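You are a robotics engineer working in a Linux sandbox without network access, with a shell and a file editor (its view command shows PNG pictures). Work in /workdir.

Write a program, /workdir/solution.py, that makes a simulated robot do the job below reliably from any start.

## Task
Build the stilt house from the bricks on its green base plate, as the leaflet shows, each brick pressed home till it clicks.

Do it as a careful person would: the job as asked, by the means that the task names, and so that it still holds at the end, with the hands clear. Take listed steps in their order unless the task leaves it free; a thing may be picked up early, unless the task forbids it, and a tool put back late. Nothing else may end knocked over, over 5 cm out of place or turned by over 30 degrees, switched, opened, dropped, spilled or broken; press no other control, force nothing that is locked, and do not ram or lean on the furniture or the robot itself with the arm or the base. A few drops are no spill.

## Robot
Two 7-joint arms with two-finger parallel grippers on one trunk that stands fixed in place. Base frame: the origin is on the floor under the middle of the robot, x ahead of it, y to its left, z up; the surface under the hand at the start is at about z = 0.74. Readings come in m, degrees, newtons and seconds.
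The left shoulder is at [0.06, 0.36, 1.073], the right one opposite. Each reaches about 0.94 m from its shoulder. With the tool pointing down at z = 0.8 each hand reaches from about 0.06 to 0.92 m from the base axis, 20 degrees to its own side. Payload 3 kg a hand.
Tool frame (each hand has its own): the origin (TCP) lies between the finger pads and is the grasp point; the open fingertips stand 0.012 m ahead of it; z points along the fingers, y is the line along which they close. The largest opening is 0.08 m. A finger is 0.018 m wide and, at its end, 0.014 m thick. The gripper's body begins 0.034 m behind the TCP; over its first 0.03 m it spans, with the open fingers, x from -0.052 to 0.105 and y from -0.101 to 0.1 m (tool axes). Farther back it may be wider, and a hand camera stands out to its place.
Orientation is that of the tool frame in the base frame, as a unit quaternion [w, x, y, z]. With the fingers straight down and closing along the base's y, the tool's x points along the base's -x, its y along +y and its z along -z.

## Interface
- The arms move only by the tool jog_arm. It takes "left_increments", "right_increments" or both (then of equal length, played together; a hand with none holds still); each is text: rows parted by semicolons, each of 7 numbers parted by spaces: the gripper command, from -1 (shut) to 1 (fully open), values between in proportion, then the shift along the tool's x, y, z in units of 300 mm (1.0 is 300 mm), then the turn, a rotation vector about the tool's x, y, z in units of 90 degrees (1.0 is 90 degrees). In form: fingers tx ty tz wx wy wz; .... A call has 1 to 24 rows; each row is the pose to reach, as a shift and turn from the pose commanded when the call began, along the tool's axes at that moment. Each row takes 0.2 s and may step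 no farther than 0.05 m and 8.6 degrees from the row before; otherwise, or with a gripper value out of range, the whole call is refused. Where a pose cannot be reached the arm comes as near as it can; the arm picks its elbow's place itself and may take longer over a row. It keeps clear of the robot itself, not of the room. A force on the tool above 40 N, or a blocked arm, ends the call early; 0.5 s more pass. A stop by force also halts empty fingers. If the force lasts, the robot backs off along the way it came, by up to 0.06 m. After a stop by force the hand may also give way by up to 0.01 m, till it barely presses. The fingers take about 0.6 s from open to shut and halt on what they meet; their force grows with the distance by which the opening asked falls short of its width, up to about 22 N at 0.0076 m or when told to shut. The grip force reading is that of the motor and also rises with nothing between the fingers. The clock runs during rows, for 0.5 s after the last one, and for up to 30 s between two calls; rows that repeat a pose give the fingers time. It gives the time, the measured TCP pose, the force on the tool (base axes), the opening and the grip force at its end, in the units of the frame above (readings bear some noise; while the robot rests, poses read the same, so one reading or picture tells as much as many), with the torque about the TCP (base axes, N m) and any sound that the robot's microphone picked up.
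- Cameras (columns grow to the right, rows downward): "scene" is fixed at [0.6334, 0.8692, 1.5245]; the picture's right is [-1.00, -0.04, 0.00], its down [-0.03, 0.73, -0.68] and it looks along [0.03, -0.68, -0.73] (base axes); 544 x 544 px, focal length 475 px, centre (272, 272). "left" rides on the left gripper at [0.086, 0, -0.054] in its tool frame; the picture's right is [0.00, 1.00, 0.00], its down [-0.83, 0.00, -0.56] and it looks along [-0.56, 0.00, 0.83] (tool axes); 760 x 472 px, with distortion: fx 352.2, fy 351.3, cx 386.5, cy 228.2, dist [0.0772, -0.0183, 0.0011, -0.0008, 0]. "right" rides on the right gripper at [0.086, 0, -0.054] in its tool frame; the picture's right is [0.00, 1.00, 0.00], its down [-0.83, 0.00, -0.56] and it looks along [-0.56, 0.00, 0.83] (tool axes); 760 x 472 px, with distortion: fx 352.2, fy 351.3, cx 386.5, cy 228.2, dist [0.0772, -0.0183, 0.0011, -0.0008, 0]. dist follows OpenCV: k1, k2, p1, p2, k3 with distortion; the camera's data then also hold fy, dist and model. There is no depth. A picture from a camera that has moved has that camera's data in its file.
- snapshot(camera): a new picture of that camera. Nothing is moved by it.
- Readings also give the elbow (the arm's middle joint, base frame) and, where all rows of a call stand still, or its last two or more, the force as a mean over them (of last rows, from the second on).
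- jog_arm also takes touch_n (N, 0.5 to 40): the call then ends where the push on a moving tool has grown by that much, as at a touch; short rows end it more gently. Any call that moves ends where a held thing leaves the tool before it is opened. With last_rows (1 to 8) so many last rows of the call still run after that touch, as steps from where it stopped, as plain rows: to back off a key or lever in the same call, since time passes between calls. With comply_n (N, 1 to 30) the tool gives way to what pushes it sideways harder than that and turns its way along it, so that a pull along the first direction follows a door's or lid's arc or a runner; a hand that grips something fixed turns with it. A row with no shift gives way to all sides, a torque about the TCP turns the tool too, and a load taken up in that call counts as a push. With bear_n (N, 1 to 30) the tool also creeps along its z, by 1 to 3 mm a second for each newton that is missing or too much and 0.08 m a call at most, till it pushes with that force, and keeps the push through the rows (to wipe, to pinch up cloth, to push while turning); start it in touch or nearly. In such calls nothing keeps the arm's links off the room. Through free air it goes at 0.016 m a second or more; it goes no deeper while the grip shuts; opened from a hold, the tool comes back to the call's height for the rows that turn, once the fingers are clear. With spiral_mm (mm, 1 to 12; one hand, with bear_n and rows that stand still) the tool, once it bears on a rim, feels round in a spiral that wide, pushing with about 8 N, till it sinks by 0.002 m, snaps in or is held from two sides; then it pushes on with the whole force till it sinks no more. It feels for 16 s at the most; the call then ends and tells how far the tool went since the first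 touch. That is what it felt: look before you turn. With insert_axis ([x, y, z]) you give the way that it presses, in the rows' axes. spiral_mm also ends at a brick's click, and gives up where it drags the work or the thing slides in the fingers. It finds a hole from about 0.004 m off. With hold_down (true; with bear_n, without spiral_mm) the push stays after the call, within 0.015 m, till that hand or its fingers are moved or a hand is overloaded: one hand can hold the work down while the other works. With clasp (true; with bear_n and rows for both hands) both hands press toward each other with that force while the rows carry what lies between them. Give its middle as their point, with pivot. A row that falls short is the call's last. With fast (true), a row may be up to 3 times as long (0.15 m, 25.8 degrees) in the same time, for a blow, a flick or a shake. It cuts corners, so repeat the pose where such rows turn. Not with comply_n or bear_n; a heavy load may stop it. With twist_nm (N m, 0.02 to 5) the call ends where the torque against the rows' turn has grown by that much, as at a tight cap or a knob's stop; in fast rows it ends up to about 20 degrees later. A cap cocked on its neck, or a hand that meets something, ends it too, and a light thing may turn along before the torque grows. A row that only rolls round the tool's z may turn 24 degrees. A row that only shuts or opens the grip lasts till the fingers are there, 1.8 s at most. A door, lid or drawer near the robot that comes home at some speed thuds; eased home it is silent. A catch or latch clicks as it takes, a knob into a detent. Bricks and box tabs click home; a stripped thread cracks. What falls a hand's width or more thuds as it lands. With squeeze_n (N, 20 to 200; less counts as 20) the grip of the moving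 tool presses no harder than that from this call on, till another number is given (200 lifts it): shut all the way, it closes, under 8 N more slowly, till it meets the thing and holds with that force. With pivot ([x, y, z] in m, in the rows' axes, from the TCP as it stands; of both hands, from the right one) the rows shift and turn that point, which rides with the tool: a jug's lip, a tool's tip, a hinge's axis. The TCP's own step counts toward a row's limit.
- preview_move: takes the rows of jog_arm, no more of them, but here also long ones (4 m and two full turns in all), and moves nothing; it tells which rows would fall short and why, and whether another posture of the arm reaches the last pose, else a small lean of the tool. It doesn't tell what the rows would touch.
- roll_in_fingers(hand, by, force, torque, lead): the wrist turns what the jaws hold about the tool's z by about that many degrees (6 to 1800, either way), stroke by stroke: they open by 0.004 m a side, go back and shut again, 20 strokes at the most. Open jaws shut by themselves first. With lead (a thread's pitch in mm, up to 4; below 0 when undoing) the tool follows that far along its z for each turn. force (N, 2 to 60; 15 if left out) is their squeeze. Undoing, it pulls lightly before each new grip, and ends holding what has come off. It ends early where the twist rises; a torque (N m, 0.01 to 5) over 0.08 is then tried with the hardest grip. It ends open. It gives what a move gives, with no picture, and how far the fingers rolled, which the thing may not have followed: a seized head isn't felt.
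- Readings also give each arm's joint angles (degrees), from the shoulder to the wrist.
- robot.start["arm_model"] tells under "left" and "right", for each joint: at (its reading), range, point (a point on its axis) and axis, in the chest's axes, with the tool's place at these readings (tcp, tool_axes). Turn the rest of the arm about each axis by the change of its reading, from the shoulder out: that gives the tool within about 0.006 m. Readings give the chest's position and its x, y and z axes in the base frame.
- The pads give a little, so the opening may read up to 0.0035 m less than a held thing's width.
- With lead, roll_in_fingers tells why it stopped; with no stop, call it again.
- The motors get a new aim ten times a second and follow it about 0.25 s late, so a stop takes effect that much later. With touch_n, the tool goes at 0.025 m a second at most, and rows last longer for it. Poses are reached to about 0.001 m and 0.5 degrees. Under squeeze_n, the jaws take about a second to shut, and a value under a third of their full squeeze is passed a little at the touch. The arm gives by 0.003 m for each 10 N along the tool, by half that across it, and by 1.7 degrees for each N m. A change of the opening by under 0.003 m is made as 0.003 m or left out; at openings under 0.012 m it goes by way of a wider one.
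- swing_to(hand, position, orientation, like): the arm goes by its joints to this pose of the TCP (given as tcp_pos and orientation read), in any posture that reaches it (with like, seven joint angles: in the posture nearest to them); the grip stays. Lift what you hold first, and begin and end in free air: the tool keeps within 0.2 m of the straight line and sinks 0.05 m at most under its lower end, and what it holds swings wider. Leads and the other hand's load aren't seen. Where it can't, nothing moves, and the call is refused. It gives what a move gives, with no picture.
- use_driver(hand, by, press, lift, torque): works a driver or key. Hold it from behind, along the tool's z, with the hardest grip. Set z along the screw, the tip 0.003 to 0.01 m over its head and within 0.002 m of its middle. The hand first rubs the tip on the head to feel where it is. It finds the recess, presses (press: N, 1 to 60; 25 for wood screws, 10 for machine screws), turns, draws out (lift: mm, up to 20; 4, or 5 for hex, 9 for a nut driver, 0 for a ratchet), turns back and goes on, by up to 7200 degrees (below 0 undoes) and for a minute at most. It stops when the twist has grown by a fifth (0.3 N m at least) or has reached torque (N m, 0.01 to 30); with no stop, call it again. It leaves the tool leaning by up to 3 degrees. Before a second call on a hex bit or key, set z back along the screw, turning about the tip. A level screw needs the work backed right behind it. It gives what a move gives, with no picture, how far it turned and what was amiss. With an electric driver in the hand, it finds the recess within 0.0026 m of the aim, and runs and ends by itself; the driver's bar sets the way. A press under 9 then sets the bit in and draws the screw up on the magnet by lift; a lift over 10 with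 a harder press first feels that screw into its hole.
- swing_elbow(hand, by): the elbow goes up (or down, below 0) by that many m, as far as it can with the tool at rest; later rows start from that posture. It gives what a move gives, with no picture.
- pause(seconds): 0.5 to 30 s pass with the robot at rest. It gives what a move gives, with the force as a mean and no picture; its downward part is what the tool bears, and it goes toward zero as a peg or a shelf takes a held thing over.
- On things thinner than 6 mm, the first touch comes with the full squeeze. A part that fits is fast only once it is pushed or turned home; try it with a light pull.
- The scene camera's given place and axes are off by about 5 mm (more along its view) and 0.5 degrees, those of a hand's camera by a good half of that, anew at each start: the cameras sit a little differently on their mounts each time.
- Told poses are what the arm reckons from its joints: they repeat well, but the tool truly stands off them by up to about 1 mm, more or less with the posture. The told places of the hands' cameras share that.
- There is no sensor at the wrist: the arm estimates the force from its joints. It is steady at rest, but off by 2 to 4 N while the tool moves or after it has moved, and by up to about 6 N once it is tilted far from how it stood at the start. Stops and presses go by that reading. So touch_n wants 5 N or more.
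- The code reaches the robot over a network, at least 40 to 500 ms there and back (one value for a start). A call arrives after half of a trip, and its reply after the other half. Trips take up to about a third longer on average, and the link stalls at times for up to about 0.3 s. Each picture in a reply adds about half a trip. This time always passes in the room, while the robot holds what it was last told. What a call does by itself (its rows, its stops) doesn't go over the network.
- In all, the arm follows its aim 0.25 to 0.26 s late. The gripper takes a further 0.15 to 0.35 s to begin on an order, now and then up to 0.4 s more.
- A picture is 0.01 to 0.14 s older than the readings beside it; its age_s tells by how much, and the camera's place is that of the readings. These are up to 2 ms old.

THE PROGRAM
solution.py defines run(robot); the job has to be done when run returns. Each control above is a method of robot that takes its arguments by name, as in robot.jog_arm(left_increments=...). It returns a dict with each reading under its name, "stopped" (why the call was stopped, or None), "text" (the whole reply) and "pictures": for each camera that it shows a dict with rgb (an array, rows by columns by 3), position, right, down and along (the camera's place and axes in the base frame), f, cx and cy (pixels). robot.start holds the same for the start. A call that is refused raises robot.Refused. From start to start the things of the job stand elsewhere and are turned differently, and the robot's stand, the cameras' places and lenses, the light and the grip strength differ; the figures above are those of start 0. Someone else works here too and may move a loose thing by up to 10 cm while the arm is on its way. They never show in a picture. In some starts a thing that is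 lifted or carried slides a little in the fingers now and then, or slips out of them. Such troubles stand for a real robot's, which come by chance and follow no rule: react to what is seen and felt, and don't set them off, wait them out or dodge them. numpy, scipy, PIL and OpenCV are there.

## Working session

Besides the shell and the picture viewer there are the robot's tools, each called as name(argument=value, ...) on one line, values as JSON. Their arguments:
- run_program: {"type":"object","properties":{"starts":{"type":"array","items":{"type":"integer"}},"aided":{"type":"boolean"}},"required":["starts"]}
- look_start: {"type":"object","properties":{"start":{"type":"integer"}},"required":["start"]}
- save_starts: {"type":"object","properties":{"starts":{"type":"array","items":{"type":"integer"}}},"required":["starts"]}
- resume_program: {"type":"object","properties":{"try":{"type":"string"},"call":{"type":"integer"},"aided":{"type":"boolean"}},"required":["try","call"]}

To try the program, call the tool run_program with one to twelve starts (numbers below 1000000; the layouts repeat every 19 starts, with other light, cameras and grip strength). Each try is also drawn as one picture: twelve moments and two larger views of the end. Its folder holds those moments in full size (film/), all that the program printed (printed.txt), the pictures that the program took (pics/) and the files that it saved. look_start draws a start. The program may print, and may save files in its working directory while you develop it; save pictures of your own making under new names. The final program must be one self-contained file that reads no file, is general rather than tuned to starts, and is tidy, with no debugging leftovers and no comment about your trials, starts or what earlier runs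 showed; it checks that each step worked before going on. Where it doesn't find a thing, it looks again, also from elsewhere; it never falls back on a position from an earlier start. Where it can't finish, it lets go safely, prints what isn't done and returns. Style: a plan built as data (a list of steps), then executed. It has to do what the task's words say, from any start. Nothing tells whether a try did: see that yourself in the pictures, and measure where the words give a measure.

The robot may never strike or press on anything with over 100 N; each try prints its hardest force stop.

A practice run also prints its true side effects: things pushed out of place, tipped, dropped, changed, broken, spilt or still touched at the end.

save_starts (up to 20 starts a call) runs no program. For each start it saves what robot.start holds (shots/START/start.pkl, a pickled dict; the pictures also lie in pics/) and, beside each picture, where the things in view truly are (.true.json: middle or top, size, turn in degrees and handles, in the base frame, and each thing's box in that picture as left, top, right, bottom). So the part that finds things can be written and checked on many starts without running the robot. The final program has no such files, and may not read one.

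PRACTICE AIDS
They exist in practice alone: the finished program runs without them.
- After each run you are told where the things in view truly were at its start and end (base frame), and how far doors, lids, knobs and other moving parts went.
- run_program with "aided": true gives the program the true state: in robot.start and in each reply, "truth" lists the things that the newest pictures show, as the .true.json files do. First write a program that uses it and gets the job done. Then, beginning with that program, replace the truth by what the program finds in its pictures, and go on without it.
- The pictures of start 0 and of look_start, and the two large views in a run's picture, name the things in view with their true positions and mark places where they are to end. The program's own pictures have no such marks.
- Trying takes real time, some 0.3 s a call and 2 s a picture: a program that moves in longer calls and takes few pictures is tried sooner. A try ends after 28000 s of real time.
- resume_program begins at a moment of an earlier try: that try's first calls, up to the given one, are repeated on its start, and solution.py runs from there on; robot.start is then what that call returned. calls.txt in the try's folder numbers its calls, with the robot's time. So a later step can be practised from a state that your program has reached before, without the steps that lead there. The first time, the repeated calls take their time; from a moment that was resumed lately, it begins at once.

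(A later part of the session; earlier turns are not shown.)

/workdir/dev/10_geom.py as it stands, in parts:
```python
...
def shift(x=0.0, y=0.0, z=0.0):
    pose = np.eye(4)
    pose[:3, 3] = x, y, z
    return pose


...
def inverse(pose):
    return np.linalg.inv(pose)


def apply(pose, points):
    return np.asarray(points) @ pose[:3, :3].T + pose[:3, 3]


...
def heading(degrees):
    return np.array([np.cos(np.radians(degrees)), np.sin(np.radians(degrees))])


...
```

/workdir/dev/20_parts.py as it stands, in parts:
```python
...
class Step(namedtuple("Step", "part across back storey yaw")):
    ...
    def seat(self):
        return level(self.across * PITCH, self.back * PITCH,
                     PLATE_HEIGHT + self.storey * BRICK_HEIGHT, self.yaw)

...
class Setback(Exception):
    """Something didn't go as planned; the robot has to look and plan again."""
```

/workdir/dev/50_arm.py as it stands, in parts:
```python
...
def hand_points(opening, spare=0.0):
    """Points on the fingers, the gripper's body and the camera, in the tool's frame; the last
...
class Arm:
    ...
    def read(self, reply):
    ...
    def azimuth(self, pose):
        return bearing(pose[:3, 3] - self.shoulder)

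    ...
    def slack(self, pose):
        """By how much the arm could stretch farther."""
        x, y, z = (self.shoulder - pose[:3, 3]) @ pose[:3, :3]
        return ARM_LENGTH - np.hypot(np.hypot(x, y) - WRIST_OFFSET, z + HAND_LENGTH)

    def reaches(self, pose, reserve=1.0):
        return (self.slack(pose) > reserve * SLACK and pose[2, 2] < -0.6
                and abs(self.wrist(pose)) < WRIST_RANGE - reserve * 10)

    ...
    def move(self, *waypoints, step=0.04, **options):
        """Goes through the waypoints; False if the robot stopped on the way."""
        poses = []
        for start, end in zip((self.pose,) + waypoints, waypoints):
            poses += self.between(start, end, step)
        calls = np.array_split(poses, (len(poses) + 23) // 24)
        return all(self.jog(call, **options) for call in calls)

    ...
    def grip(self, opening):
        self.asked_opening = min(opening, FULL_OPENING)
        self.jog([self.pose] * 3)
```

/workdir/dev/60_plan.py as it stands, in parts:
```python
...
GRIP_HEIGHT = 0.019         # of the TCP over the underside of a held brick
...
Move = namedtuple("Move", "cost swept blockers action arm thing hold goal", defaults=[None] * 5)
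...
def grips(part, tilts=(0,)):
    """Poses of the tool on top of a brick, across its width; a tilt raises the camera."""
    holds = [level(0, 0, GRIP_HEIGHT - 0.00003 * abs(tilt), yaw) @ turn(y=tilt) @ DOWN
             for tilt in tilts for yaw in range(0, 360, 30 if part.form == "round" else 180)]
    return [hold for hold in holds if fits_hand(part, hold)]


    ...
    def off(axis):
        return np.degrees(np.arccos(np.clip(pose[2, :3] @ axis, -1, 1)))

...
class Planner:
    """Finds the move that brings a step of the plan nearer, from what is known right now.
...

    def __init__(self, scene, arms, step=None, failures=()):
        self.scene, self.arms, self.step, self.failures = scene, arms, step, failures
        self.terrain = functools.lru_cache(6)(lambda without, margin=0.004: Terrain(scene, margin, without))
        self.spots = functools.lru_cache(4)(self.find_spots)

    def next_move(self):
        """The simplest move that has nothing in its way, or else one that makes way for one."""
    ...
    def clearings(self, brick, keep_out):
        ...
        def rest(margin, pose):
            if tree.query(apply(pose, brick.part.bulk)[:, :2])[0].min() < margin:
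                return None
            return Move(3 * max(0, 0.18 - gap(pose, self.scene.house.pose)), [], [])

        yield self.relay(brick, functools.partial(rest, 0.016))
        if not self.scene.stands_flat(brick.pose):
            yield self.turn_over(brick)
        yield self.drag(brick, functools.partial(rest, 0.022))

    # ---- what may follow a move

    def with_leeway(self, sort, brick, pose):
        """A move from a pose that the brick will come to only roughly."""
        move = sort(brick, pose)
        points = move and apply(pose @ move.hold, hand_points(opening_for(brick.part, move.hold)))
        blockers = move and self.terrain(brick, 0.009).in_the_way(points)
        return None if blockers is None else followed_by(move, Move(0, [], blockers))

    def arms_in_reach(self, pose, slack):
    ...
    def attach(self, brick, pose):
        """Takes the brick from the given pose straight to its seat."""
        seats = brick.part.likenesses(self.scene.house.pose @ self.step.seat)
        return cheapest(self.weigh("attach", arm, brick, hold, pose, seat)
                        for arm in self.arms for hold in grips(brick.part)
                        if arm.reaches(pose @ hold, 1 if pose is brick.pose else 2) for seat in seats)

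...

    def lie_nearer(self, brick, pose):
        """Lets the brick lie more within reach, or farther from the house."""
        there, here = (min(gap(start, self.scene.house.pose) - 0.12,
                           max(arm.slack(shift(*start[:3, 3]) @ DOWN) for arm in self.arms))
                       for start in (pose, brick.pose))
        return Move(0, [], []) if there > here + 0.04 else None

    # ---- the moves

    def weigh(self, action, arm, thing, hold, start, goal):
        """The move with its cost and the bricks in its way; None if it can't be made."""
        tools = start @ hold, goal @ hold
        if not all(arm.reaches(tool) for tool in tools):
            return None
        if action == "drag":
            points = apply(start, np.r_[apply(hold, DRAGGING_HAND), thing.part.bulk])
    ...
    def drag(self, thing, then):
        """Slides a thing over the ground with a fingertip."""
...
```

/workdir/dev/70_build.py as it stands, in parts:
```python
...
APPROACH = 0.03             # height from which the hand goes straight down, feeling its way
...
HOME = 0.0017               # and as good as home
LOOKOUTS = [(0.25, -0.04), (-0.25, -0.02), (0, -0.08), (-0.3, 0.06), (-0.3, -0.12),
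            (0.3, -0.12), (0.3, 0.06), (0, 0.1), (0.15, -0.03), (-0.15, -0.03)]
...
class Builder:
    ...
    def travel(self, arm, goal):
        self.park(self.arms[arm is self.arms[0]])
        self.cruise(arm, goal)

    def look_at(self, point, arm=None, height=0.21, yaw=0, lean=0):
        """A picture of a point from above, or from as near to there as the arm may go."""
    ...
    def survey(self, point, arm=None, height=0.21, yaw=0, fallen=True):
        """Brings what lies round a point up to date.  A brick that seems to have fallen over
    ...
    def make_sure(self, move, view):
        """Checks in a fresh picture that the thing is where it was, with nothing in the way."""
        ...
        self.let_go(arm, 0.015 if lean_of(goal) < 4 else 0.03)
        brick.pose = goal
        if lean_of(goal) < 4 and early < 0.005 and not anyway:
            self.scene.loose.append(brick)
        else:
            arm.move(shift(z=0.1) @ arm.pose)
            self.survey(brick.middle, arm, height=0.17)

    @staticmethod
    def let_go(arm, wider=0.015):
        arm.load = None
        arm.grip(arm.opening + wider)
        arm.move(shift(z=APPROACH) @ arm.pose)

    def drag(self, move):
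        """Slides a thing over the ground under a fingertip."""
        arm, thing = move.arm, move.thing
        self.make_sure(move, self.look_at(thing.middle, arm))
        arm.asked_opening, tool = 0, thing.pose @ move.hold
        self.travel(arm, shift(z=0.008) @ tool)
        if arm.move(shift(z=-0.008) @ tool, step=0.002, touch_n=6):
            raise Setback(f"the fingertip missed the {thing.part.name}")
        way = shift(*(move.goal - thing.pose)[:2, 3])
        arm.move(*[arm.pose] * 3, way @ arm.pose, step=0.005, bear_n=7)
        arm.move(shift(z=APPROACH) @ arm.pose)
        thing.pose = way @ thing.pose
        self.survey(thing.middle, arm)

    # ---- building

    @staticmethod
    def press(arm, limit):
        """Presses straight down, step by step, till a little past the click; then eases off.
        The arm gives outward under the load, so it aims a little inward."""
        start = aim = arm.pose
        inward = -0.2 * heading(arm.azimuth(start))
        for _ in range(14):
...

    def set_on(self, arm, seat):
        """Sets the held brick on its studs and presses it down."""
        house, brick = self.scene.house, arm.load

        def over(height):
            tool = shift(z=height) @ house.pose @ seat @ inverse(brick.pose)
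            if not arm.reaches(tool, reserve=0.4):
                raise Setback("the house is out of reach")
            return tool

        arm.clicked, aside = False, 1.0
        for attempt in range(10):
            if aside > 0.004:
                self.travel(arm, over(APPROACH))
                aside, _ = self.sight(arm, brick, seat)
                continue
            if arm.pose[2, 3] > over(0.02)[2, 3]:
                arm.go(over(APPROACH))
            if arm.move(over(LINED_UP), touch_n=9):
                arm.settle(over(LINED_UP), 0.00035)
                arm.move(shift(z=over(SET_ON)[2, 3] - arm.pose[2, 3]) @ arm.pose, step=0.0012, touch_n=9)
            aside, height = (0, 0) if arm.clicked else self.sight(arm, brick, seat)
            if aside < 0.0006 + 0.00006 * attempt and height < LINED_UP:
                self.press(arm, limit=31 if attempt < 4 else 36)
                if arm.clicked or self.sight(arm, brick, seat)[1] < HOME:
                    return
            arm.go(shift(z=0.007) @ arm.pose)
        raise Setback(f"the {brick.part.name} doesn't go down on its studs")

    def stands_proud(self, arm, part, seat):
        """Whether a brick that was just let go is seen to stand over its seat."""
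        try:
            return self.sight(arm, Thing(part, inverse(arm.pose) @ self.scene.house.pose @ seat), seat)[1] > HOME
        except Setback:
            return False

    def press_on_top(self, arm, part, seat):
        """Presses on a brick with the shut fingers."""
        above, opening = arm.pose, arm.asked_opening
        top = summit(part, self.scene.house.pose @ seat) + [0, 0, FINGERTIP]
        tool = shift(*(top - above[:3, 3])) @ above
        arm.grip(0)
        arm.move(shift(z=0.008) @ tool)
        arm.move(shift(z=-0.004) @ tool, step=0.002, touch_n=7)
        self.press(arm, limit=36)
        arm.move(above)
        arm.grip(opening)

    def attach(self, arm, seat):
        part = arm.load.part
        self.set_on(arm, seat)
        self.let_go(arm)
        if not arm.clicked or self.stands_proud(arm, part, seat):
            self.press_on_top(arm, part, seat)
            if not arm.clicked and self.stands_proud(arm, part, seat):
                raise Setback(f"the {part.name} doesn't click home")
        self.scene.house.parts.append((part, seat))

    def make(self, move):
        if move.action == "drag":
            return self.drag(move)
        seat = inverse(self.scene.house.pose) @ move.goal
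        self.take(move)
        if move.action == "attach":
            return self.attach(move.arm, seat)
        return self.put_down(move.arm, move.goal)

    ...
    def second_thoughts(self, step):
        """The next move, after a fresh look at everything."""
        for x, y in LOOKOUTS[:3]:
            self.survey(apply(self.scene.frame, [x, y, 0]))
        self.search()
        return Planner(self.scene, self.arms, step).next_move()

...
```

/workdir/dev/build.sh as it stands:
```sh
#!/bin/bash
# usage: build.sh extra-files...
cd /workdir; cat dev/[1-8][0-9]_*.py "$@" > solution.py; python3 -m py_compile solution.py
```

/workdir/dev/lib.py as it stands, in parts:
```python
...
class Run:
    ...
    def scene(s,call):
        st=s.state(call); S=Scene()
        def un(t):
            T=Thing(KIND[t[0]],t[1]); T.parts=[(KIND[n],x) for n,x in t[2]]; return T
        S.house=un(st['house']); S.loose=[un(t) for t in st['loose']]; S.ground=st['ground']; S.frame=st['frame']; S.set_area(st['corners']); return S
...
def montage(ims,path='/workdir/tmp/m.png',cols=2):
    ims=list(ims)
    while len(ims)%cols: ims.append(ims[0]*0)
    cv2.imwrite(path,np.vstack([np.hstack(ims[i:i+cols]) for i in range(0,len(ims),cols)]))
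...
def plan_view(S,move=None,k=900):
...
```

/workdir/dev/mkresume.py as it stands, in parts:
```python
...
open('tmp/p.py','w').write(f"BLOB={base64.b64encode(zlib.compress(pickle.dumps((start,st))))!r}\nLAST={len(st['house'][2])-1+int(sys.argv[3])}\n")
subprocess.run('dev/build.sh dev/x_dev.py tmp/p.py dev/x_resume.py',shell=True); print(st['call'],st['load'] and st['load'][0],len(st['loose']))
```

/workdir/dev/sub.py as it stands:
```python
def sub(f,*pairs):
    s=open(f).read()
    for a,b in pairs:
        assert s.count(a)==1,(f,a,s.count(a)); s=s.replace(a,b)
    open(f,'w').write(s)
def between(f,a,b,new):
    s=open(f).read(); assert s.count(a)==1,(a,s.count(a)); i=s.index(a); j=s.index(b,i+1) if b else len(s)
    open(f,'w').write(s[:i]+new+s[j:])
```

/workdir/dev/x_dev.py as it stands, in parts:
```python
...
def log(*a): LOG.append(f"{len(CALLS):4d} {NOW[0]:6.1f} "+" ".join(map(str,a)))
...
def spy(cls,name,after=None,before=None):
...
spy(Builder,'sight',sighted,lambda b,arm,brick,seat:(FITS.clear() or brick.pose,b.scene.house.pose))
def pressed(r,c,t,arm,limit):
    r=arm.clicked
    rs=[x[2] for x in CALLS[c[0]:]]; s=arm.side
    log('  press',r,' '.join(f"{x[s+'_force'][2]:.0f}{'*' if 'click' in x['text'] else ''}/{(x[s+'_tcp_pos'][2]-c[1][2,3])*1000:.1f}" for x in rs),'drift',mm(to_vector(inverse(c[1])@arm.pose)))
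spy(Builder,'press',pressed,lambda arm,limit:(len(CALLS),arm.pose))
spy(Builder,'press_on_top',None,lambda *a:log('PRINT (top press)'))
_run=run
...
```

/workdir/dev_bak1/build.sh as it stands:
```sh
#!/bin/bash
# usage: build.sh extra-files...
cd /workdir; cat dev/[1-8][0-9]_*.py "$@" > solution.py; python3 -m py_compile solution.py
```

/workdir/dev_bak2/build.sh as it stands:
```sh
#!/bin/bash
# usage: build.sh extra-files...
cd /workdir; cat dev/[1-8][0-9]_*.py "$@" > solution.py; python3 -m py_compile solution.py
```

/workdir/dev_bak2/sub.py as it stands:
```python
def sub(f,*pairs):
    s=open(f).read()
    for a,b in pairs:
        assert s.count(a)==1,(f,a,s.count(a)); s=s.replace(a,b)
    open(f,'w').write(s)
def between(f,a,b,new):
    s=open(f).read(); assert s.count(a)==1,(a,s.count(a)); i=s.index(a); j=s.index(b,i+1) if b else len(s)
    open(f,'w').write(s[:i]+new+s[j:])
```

```bash
cd /workdir && awk '$1>=60 && $1<=72' runs/016_start31/log.txt | cut -c1-160; python3 dev/story.py 016_start21 | cut -c1-130; cat > tmp/a.py <<'E'
exec(open('/workdir/dev/lib.py').read())
R=Run('016_start21'); S=R.scene(451); R2=Run('016_start20')
montage([plan_view(S,k=600),plan_view(R2.scene(563),k=600)])
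E
python3 tmp/a.py;  python3 dev/story.py 016_start20 | cut -c1-130 | grep -v TRUE
```

```text
  61  133.1   sight brr4 rel [-0.01  0.11  3.34 -0.49  0.43 -0.16] tool [-0.07  0.04] aside 0.17 dH [-0.   -0.15  0.18] dP [-0.07  0.01  0.37 -0.07] [0.9, 0.9, 
  64  137.2    !  ['heard: click, pop'] [0.7365, 0.0262, 0.7723] [-0.3, 0.2, 13.0] 0.0302
  70  144.1   press True 8/-0.4 11/-2.2 13*/-3.4 19/-3.4 24/-3.4 25/-3.4 27*/-3.4 27/-3.5 2/-3.6 drift [ 0.47  0.12  3.61  0.34 -0.13  0.  ]
33 drag l grb100 (.778,-.035,.753 y-101 l0) -> (.718,-.035,.753 y-101 l0) tilt 15
43 attach r brr4 | 47 gone [brr4] | 47 !! the brown round brick is not where it was.
52 new [brr4(.751,-.372,.753 y-9 l0)]
52 attach r brr4 | 101 drag r grb100 (.721,-.036,.753 y-101 l0) -> (.709,-.009,.753 y-101 l0) tilt 15
111 attach l brr4 | 139 relay l brr4 (.869,.312,.751 y75 l0) -> (.745,.105,.753 y78 l0) tilt 15
150 attach l brr4 | 173 attach r orb12 | 203 drag l whb12 (.838,.212,.752 y78 l0) -> (.838,.032,.752 y78 l0) tilt 25
215 relay l res3 (.764,.169,.752 y80 l0) -> (.711,.140,.753 y78 l0) tilt 0
225 drag l orb12 (.893,.138,.752 y79 l0) -> (.795,.138,.752 y79 l0) tilt 35
237 new [orb12(.810,.135,.752 y79 l0)] gone [orb12]
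237 attach l orb12 | 265 attach r yeb12 | 294 drag l yeb12 (.919,.261,.751 y78 l0) -> (.815,.201,.751 y78 l0) tilt 35
303 ! stopped in row 2 (left hand): the force on the tool passed its limit at 40 N (the readin
308 new [yeb12(.880,.231,.751 y79 l0)] gone [yeb12]
308 drag l yeb12 (.880,.231,.751 y79 l0) -> (.815,.193,.751 y79 l0) tilt 25
318 new [yeb12(.824,.194,.752 y79 l0)] gone [yeb12]
318 attach l yeb12 | 346 attach r res2 | 398 attach l whb12 | 451 END cpu 11 | 
35 drag l grb100 (.757,-.072,.750 y-102 l0) -> (.689,-.025,.750 y-102 l0) tilt 15
45 attach l brr4 | 67 attach r brr4 | 101 ! stopped in row 14 (right hand): the held thing left the tool [] [0.6662, -0.0323, 0.80
101 !! the brown round brick slipped out of the fingers.
106 new [brr4(.661,-.109,.755 y-113 l21)]
109 relay r brr4 (.661,-.109,.755 y-113 l21) -> (.609,-.145,.750 y-102 l0) tilt 22
120 attach r brr4 | 147 relay l brr4 (.853,.272,.749 y-15 l0) -> (.675,.093,.750 y-12 l0) tilt 15
158 attach l brr4 | 182 attach r orb12 | 213 relay l whb12 (.823,.173,.750 y77 l0) -> (.823,.259,.750 y167 l0) tilt 0
224 relay l res3 (.747,.133,.749 y79 l0) -> (.652,.113,.750 y77 l0) tilt 0
234 drag l orb12 (.876,.098,.749 y78 l0) -> (.796,.120,.749 y78 l0) tilt 35
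246 new [orb12(.810,.117,.750 y78 l0)] gone [orb12]
246 attach l orb12 | 270 attach r yeb12 | 299 relay l whb12 (.824,.258,.750 y168 l0) -> (.790,.111,.750 y167 l0) tilt 0
310 relay l res3 (.765,.216,.749 y-102 l0) -> (.844,.042,.750 y-12 l0) tilt 27
322 drag l yeb12 (.903,.221,.749 y77 l0) -> (.821,.221,.749 y77 l0) tilt 35
334 new [yeb12(.835,.218,.749 y77 l0)] gone [yeb12]
334 attach l yeb12 | 362 attach r res2 | 413 attach l whb12 | 470 attach l res3 | 498 attach r res3 | 523 attach l res3 | 563 drag
569 ! stopped in row 18 (left hand): the force on the tool passed its limit at 108 N (the read
573 new [res3(.813,.077,.749 y13 l0)] gone [res3]
573 relay l res3 (.813,.077,.749 y13 l0) -> (.768,.073,.750 y-102 l0) tilt 15
584 attach l res3 | 612 attach l brb12 | 642 !! The stilt house is built.
642 END cpu 13 | 
```

View /workdir/tmp/m.png

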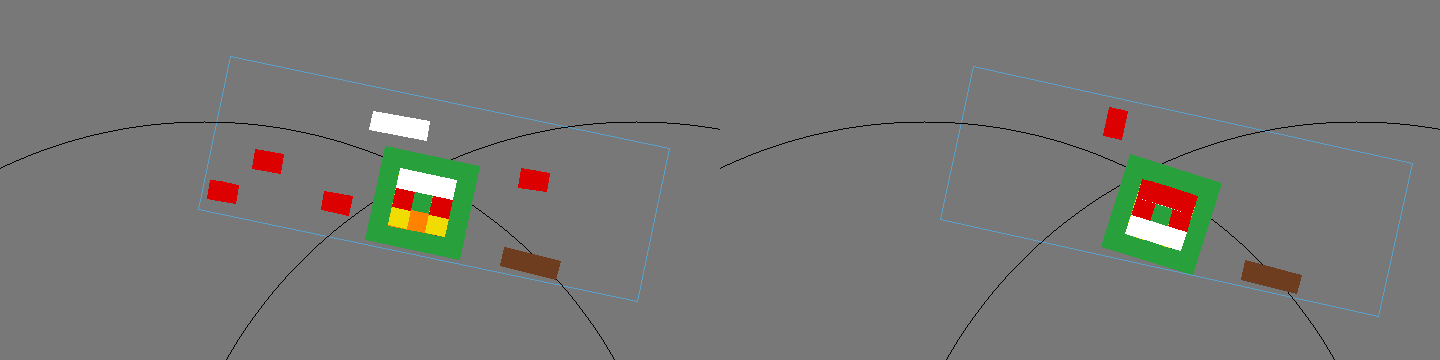

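```bash
cd /workdir && cat > tmp/e.py <<'E'
import sys; sys.path.insert(0,'dev')
from sub import *
between('dev/70_build.py',"    def drag(self, move):","    # ---- building",'''    def drag(self, move):
        """Slides a thing over the ground under the light push of a fingertip."""
        arm, thing = move.arm, move.thing
        self.make_sure(move, self.look_at(thing.middle, arm))
        arm.asked_opening, tool = 0, thing.pose @ move.hold
        self.travel(arm, shift(z=0.008) @ tool)
        push = arm.force[2] + DRAG_FORCE
        if arm.move(shift(z=-0.008) @ tool, step=0.002, touch_n=6):
            raise Setback(f"the fingertip missed the {thing.part.name}")
        legs = int(gap(move.goal, thing.pose) / 0.03) + 1
        leg = shift(*(move.goal - thing.pose)[:2, 3] / legs)
        for _ in range(legs):
            start = shift(z=np.clip((arm.force[2] - push) / 6000, -0.001, 0.003)) @ arm.pose
            if not arm.move(start, leg @ start, step=0.005, touch_n=14):
                break
            thing.pose = leg @ thing.pose
        arm.move(shift(z=APPROACH) @ arm.pose)
        self.survey(thing.middle, arm)

''')
between('dev/70_build.py',"    @staticmethod\n    def press(","    def set_on(",'''    @staticmethod
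    def press(arm, seat, limit):
        """Presses straight down, step by step, till a little past the click; then eases off.
        The arm gives outward under the load, so it aims a little inward."""
        start = aim = arm.pose
        inward = -0.2 * heading(arm.azimuth(start))
        for _ in range(14):
            was_home = arm.clicked or arm.pose[2, 3] < seat[2, 3] + GRIP_HEIGHT + 0.001
            depth = np.clip((limit - arm.force[2]) / 4000, 0.0012, 0.0015 if was_home else 0.0035)
            target = shift(*inward * depth, arm.pose[2, 3] - start[2, 3] - depth) @ start
            aim = aim @ inverse(arm.pose) @ target
            if not arm.jog(arm.between(arm.pose, target, 0.0015)):
                return
            if was_home or arm.force[2] > limit:
                break
        arm.move(arm.pose @ inverse(aim) @ arm.pose, step=0.005)

''')
between('dev/70_build.py',"    def press_on_top(","    def make(self",'''    def attach(self, arm, seat):
        """Presses the held brick home, lets go, and presses again if it doesn't look home."""
        house, part = self.scene.house, arm.load.part
        hold = inverse(arm.load.pose)
        self.set_on(arm, seat)
        for _ in range(3):
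            self.let_go(arm)
            if not self.stands_proud(arm, part, seat):
                return house.parts.append((part, seat))
            arm.go(shift(z=0.004) @ house.pose @ seat @ hold, touch_n=9)
            arm.grip(0)
            arm.clicked = False
            self.press(arm, house.pose @ seat, limit=35)
        raise Setback(f"the {part.name} doesn't click home")

''')
sub('dev/70_build.py',("self.press(arm, limit=31 if attempt < 4 else 36)","self.press(arm, house.pose @ seat, limit=31 if attempt < 4 else 35)"),
("LOOKOUTS = [","DRAG_FORCE = 6\nLOOKOUTS = ["))
sub('dev/60_plan.py',
("""            return Move(3 * max(0, 0.18 - gap(pose, self.scene.house.pose)), [], [])
""","""            if self.stays_at_hand(brick.part, pose):
                return Move(max(0, 0.18 - gap(pose, self.scene.house.pose)), [], [])
            if self.last_resort or self.ease(pose) > self.ease(brick.pose) - 0.005:
                return Move(1 - 5 * self.ease(pose), [], [])
            return None
"""),
("    # ---- what may follow a move\n",'''    def ease(self, pose):
        """How far a place lies both within reach and away from the house."""
        return min(gap(pose, self.scene.house.pose) - 0.12,
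                   max(arm.slack(shift(*pose[:3, 3]) @ DOWN) for arm in self.arms))

    def stays_at_hand(self, part, pose):
        """Whether a brick can be taken from there even when the house is at its full height."""
        for arm, hold in itertools.product(self.arms, grips(part)):
            if arm.reaches(pose @ hold, 1.5):
                hand = apply(inverse(self.scene.house.pose) @ pose @ hold, hand_points(FULL_OPENING))
                if np.abs(hand[:, :2]).max(1).min() > 4 * PITCH:
                    return True
        return False

    # ---- what may follow a move
'''),
("step=None, failures=()):\n        self.scene, self.arms, self.step, self.failures = scene, arms, step, failures\n",
 "step=None, failures=(), last_resort=False):\n        self.scene, self.arms, self.step = scene, arms, step\n        self.failures, self.last_resort = failures, last_resort\n"))
between('dev/60_plan.py',"        there, here = (min(gap(start, self.scene.house.pose) - 0.12,","    # ---- the moves","        return Move(0, [], []) if self.ease(pose) > self.ease(brick.pose) + 0.04 else None\n\n")
sub('dev/70_build.py',("Planner(self.scene, self.arms, step).next_move()","Planner(self.scene, self.arms, step, last_resort=True).next_move()"))
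sub('dev/x_dev.py',("def pressed(r,c,t,arm,limit):","def pressed(r,c,t,arm,seat,limit):"),("lambda arm,limit:","lambda arm,seat,limit:"),
("spy(Builder,'press_on_top',None,lambda *a:log('PRINT (top press)'))","spy(Builder,'stands_proud',lambda r,c,t,b,arm,*a:(r or not arm.clicked) and log('PRINT proud',r,'clicked',arm.clicked))\n"
"def dragged(r,c,t,b,m):\n    s=m.arm.side; log('  dragF',[(x[2][s+'_force'][2],x[2][s+'_tcp_pos'][2]) for x in CALLS[c:] if 'touch_n' in x[1]])\nspy(Builder,'drag',dragged,lambda *a:len(CALLS))"),
(",'drift',",",'end',round((arm.pose-seat)[2,3]*1000,1),'drift',"))
E
python3 tmp/e.py; cat tmp/t9.py
```

```text
exec(open('/workdir/dev/lib.py').read())
def world(n):
    s=pickle.load(open(f'shots/{n}/start.pkl','rb'))
    T=[]
    for c in ('scene','left','right'):
        for t in json.load(open(f'shots/{n}/pics/000_{c}.true.json'))['things']:
            if t['name'] in KIND and not any(t['centre']==u['centre'] for u in T): T.append(t)
    class Rb: start=s
    arms=[Arm(Rb,x) for x in ('left','right')]
    S=Scene(); S.house=Thing(PLATE,true_pose(T[0])); S.ground=S.house.pose[2,3]
    S.loose=[Thing(KIND[t['name']],levelled(true_pose(t),S.ground)) for t in T[1:]]
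    for p in S.missing(): S.loose.append(Thing(p,S.house.pose@(level(.18,-.133,0,0) if p is RIDGE else level(.157,.004,0,0))))
    assert not S.missing()
    S.frame=S.house.pose; S.set_area_round_kit(); return S,arms
if __name__=='__main__':
  for n in map(int,sys.argv[1:]):
    S,arms=world(n%19); t0=time.time(); out=[]; worst=0; rng=np.random.default_rng(n); when=rng.integers(0,9) if n>18 else -1
    for i,step in enumerate(PLAN):
        if i==when:
            while True:
                b=(S.loose+[S.house]*3)[rng.integers(len(S.loose)+3)]; p=shift(*rng.uniform(.03,.1)*heading(rng.uniform(0,360)))@b.pose@turn(z=rng.uniform(-20,20))
                if Terrain(S,.004,b).headroom(apply(p,b.part.bulk))>0 and S.overhang(b.part,p)<.025: b.pose=p; break
            out.append('<'+b.part.colour[:2]+'>')
        for k in range(12):
            t1=time.time()
            m=Planner(S,arms,step,[]).next_move()
            if m is None: break
            worst=max(worst,time.time()-t1)
            m.arm.pose=m.goal@m.hold
            if m.action=='attach':
                out.append(m.arm.side[0].upper()); S.loose.remove(m.thing); S.house.parts.append((step.part,step.seat)); break
            out.append(f"[{m.action[0]}{m.arm.side[0]} {m.thing.part.colour[:2]}{gap(m.thing.pose,m.goal)*100:.0f}]"); k=3 if m.action=='drag' else .7
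            m.thing.pose=m.goal@level(*rng.normal(0,.001*k,2),0,rng.normal(0,k*1.5))
        if len(S.house.parts)<i+2: out.append('FAIL'); montage([plan_view(S)],f'tmp/fail{n}.png',1); break
    o=''.join(out)
    print(n,f'{time.time()-t0:.0f}s/{worst:.0f}',o if 'FAIL' in o or os.environ.get('V') else o.count('['),flush=True)
```

```bash
cd /workdir && cat > tmp/e.py <<'E'
import sys; sys.path.insert(0,'dev')
from sub import *
between('dev/70_build.py',"        for _ in range(3):\n            self.let_go(arm)","    def make(self",'''        self.let_go(arm)
        if self.stands_proud(arm, part, seat):
            heard, arm.clicked = arm.clicked, False
            arm.go(shift(z=0.004) @ house.pose @ seat @ hold, touch_n=9)
            arm.grip(0)
            self.press(arm, house.pose @ seat, limit=35)
            self.let_go(arm)
            if not (heard or arm.clicked) and self.stands_proud(arm, part, seat):
                raise Setback(f"the {part.name} doesn't click home")
        house.parts.append((part, seat))

''')
sub('tmp/t9.py',("            if m is None: break\n","            if m is None: out.append('LAST'); m=Planner(S,arms,step,[],True).next_move()\n            if m is None: break\n"),
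("o if 'FAIL' in o or os.environ.get('V') else o.count('[')","o if 'FAIL' in o or 'LAST' in o or os.environ.get('V') else (o.count('[r'),o.count('[d')),end='\\n' if os.environ.get('V') else ' | '"))
E
python3 tmp/e.py; export OMP_NUM_THREADS=1; (V=1 python3 tmp/t9.py 0 1 2 3 4 5 6 7 8 > tmp/o1 & V=1 python3 tmp/t9.py 9 10 11 12 13 14 15 16 17 18 > tmp/o2; wait); cat tmp/o1 tmp/o2
```

```text
0 6s/1 LL[rr br22]L[rr br24]LLLLL[rr re2]L[rr re12]LLLLLL[dl re2][rr re2]LL
1 5s/2 [dl gr8]LRR[rl br22]LR[rl wh8][rl re6][dl or8]LR[rr br5][rl wh47][dl ye12]LRRRLLRLLR
2 6s/2 [dl gr6]RR[dr gr2]L[rl br23]LR[rl re6][rl wh14][rl re50][dl wh13][dl or10]LR[dl ye16]LRRLLLRRLL
3 12s/3 [dl gr2]LL[rr br25]LR[rr or35]L[dl or2][dl or1]L[rl ye44]L[dl ye2]L[rr re1]L[rr re11]LLLLLLRL
4 8s/2 LL[rr br22]L[rr br24]LL[rr or20]LL[rr ye1]L[rr re1]L[rr re11]LLLLLL[rr re4]LL
5 8s/2 LL[rr br22]L[rr br24]LLLLL[rr re2]L[rr re8]LLLLLL[rr re2]LL
6 3s/1 [dl gr7]LRR[rl br24]LR[rl wh3][dl or9]LR[rl wh11][rl re5][dl ye7]LRRLLLRLLL
7 5s/1 LL[rr br25]L[rr br22]LLLLLL[rl re1]LLLLLL[rl re2]LL
8 8s/2 LL[rr br22]L[rr br24]LL[rr or19]LL[rr ye25]L[rr re1]L[rr re11]LLLLLL[rr re5]LL
9 5s/1 LL[rr br24]L[rr br25]LLLLL[rl re2]L[rl re8]LLLLLL[dl re1]LL
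10 6s/2 [dl gr5]R[dr gr4]RL[rl br23]LR[rl wh6][rl re10][dl or8]LR[dl wh10][dl ye10]LRRLLLRLLR
11 1s/1 L[dl gr9]RRLRLRLR[rr re5]RLLLRLLR
12 1s/1 [dl gr7]LRRLR[rl wh6][dl or6]LR[dl ye18]LRRLLLRLLL
13 8s/2 LL[rr br22]L[rr br24]LLLLLL[rr re1]LLLLLL[rr re2]LL
14 8s/2 LL[rr br22]L[rr br24]LLLLL[rr re0]L[rr re8]LLLLLL[rr re2]LL
15 8s/2 LL[rr br22]L[rr br24]LL[rr or20]LLL[rr re1]L[rr re8]LLLLLL[rr re4]LL
16 3s/1 [dl gr6]LRLRR[rl wh7][dl or7]LR[rl wh15][dl ye8]LRRLLLRLLL
17 5s/1 LL[rr br25]L[rr br22]LLLLL[rl re2]L[rl re3]LLLLLL[rl re3]LL
18 6s/1 LL[rr br24]L[rr br22]LL[rr or20]LLL[rr re2]L[rr re12]LLLLLL[dr re4]LL
```

```bash
cd /workdir && dev/build.sh dev/x_dev.py; export OMP_NUM_THREADS=1; nohup nice python3 tmp/t9.py $(seq 19 190) > tmp/o1 2>&1 &
```

```text
(no output)
```

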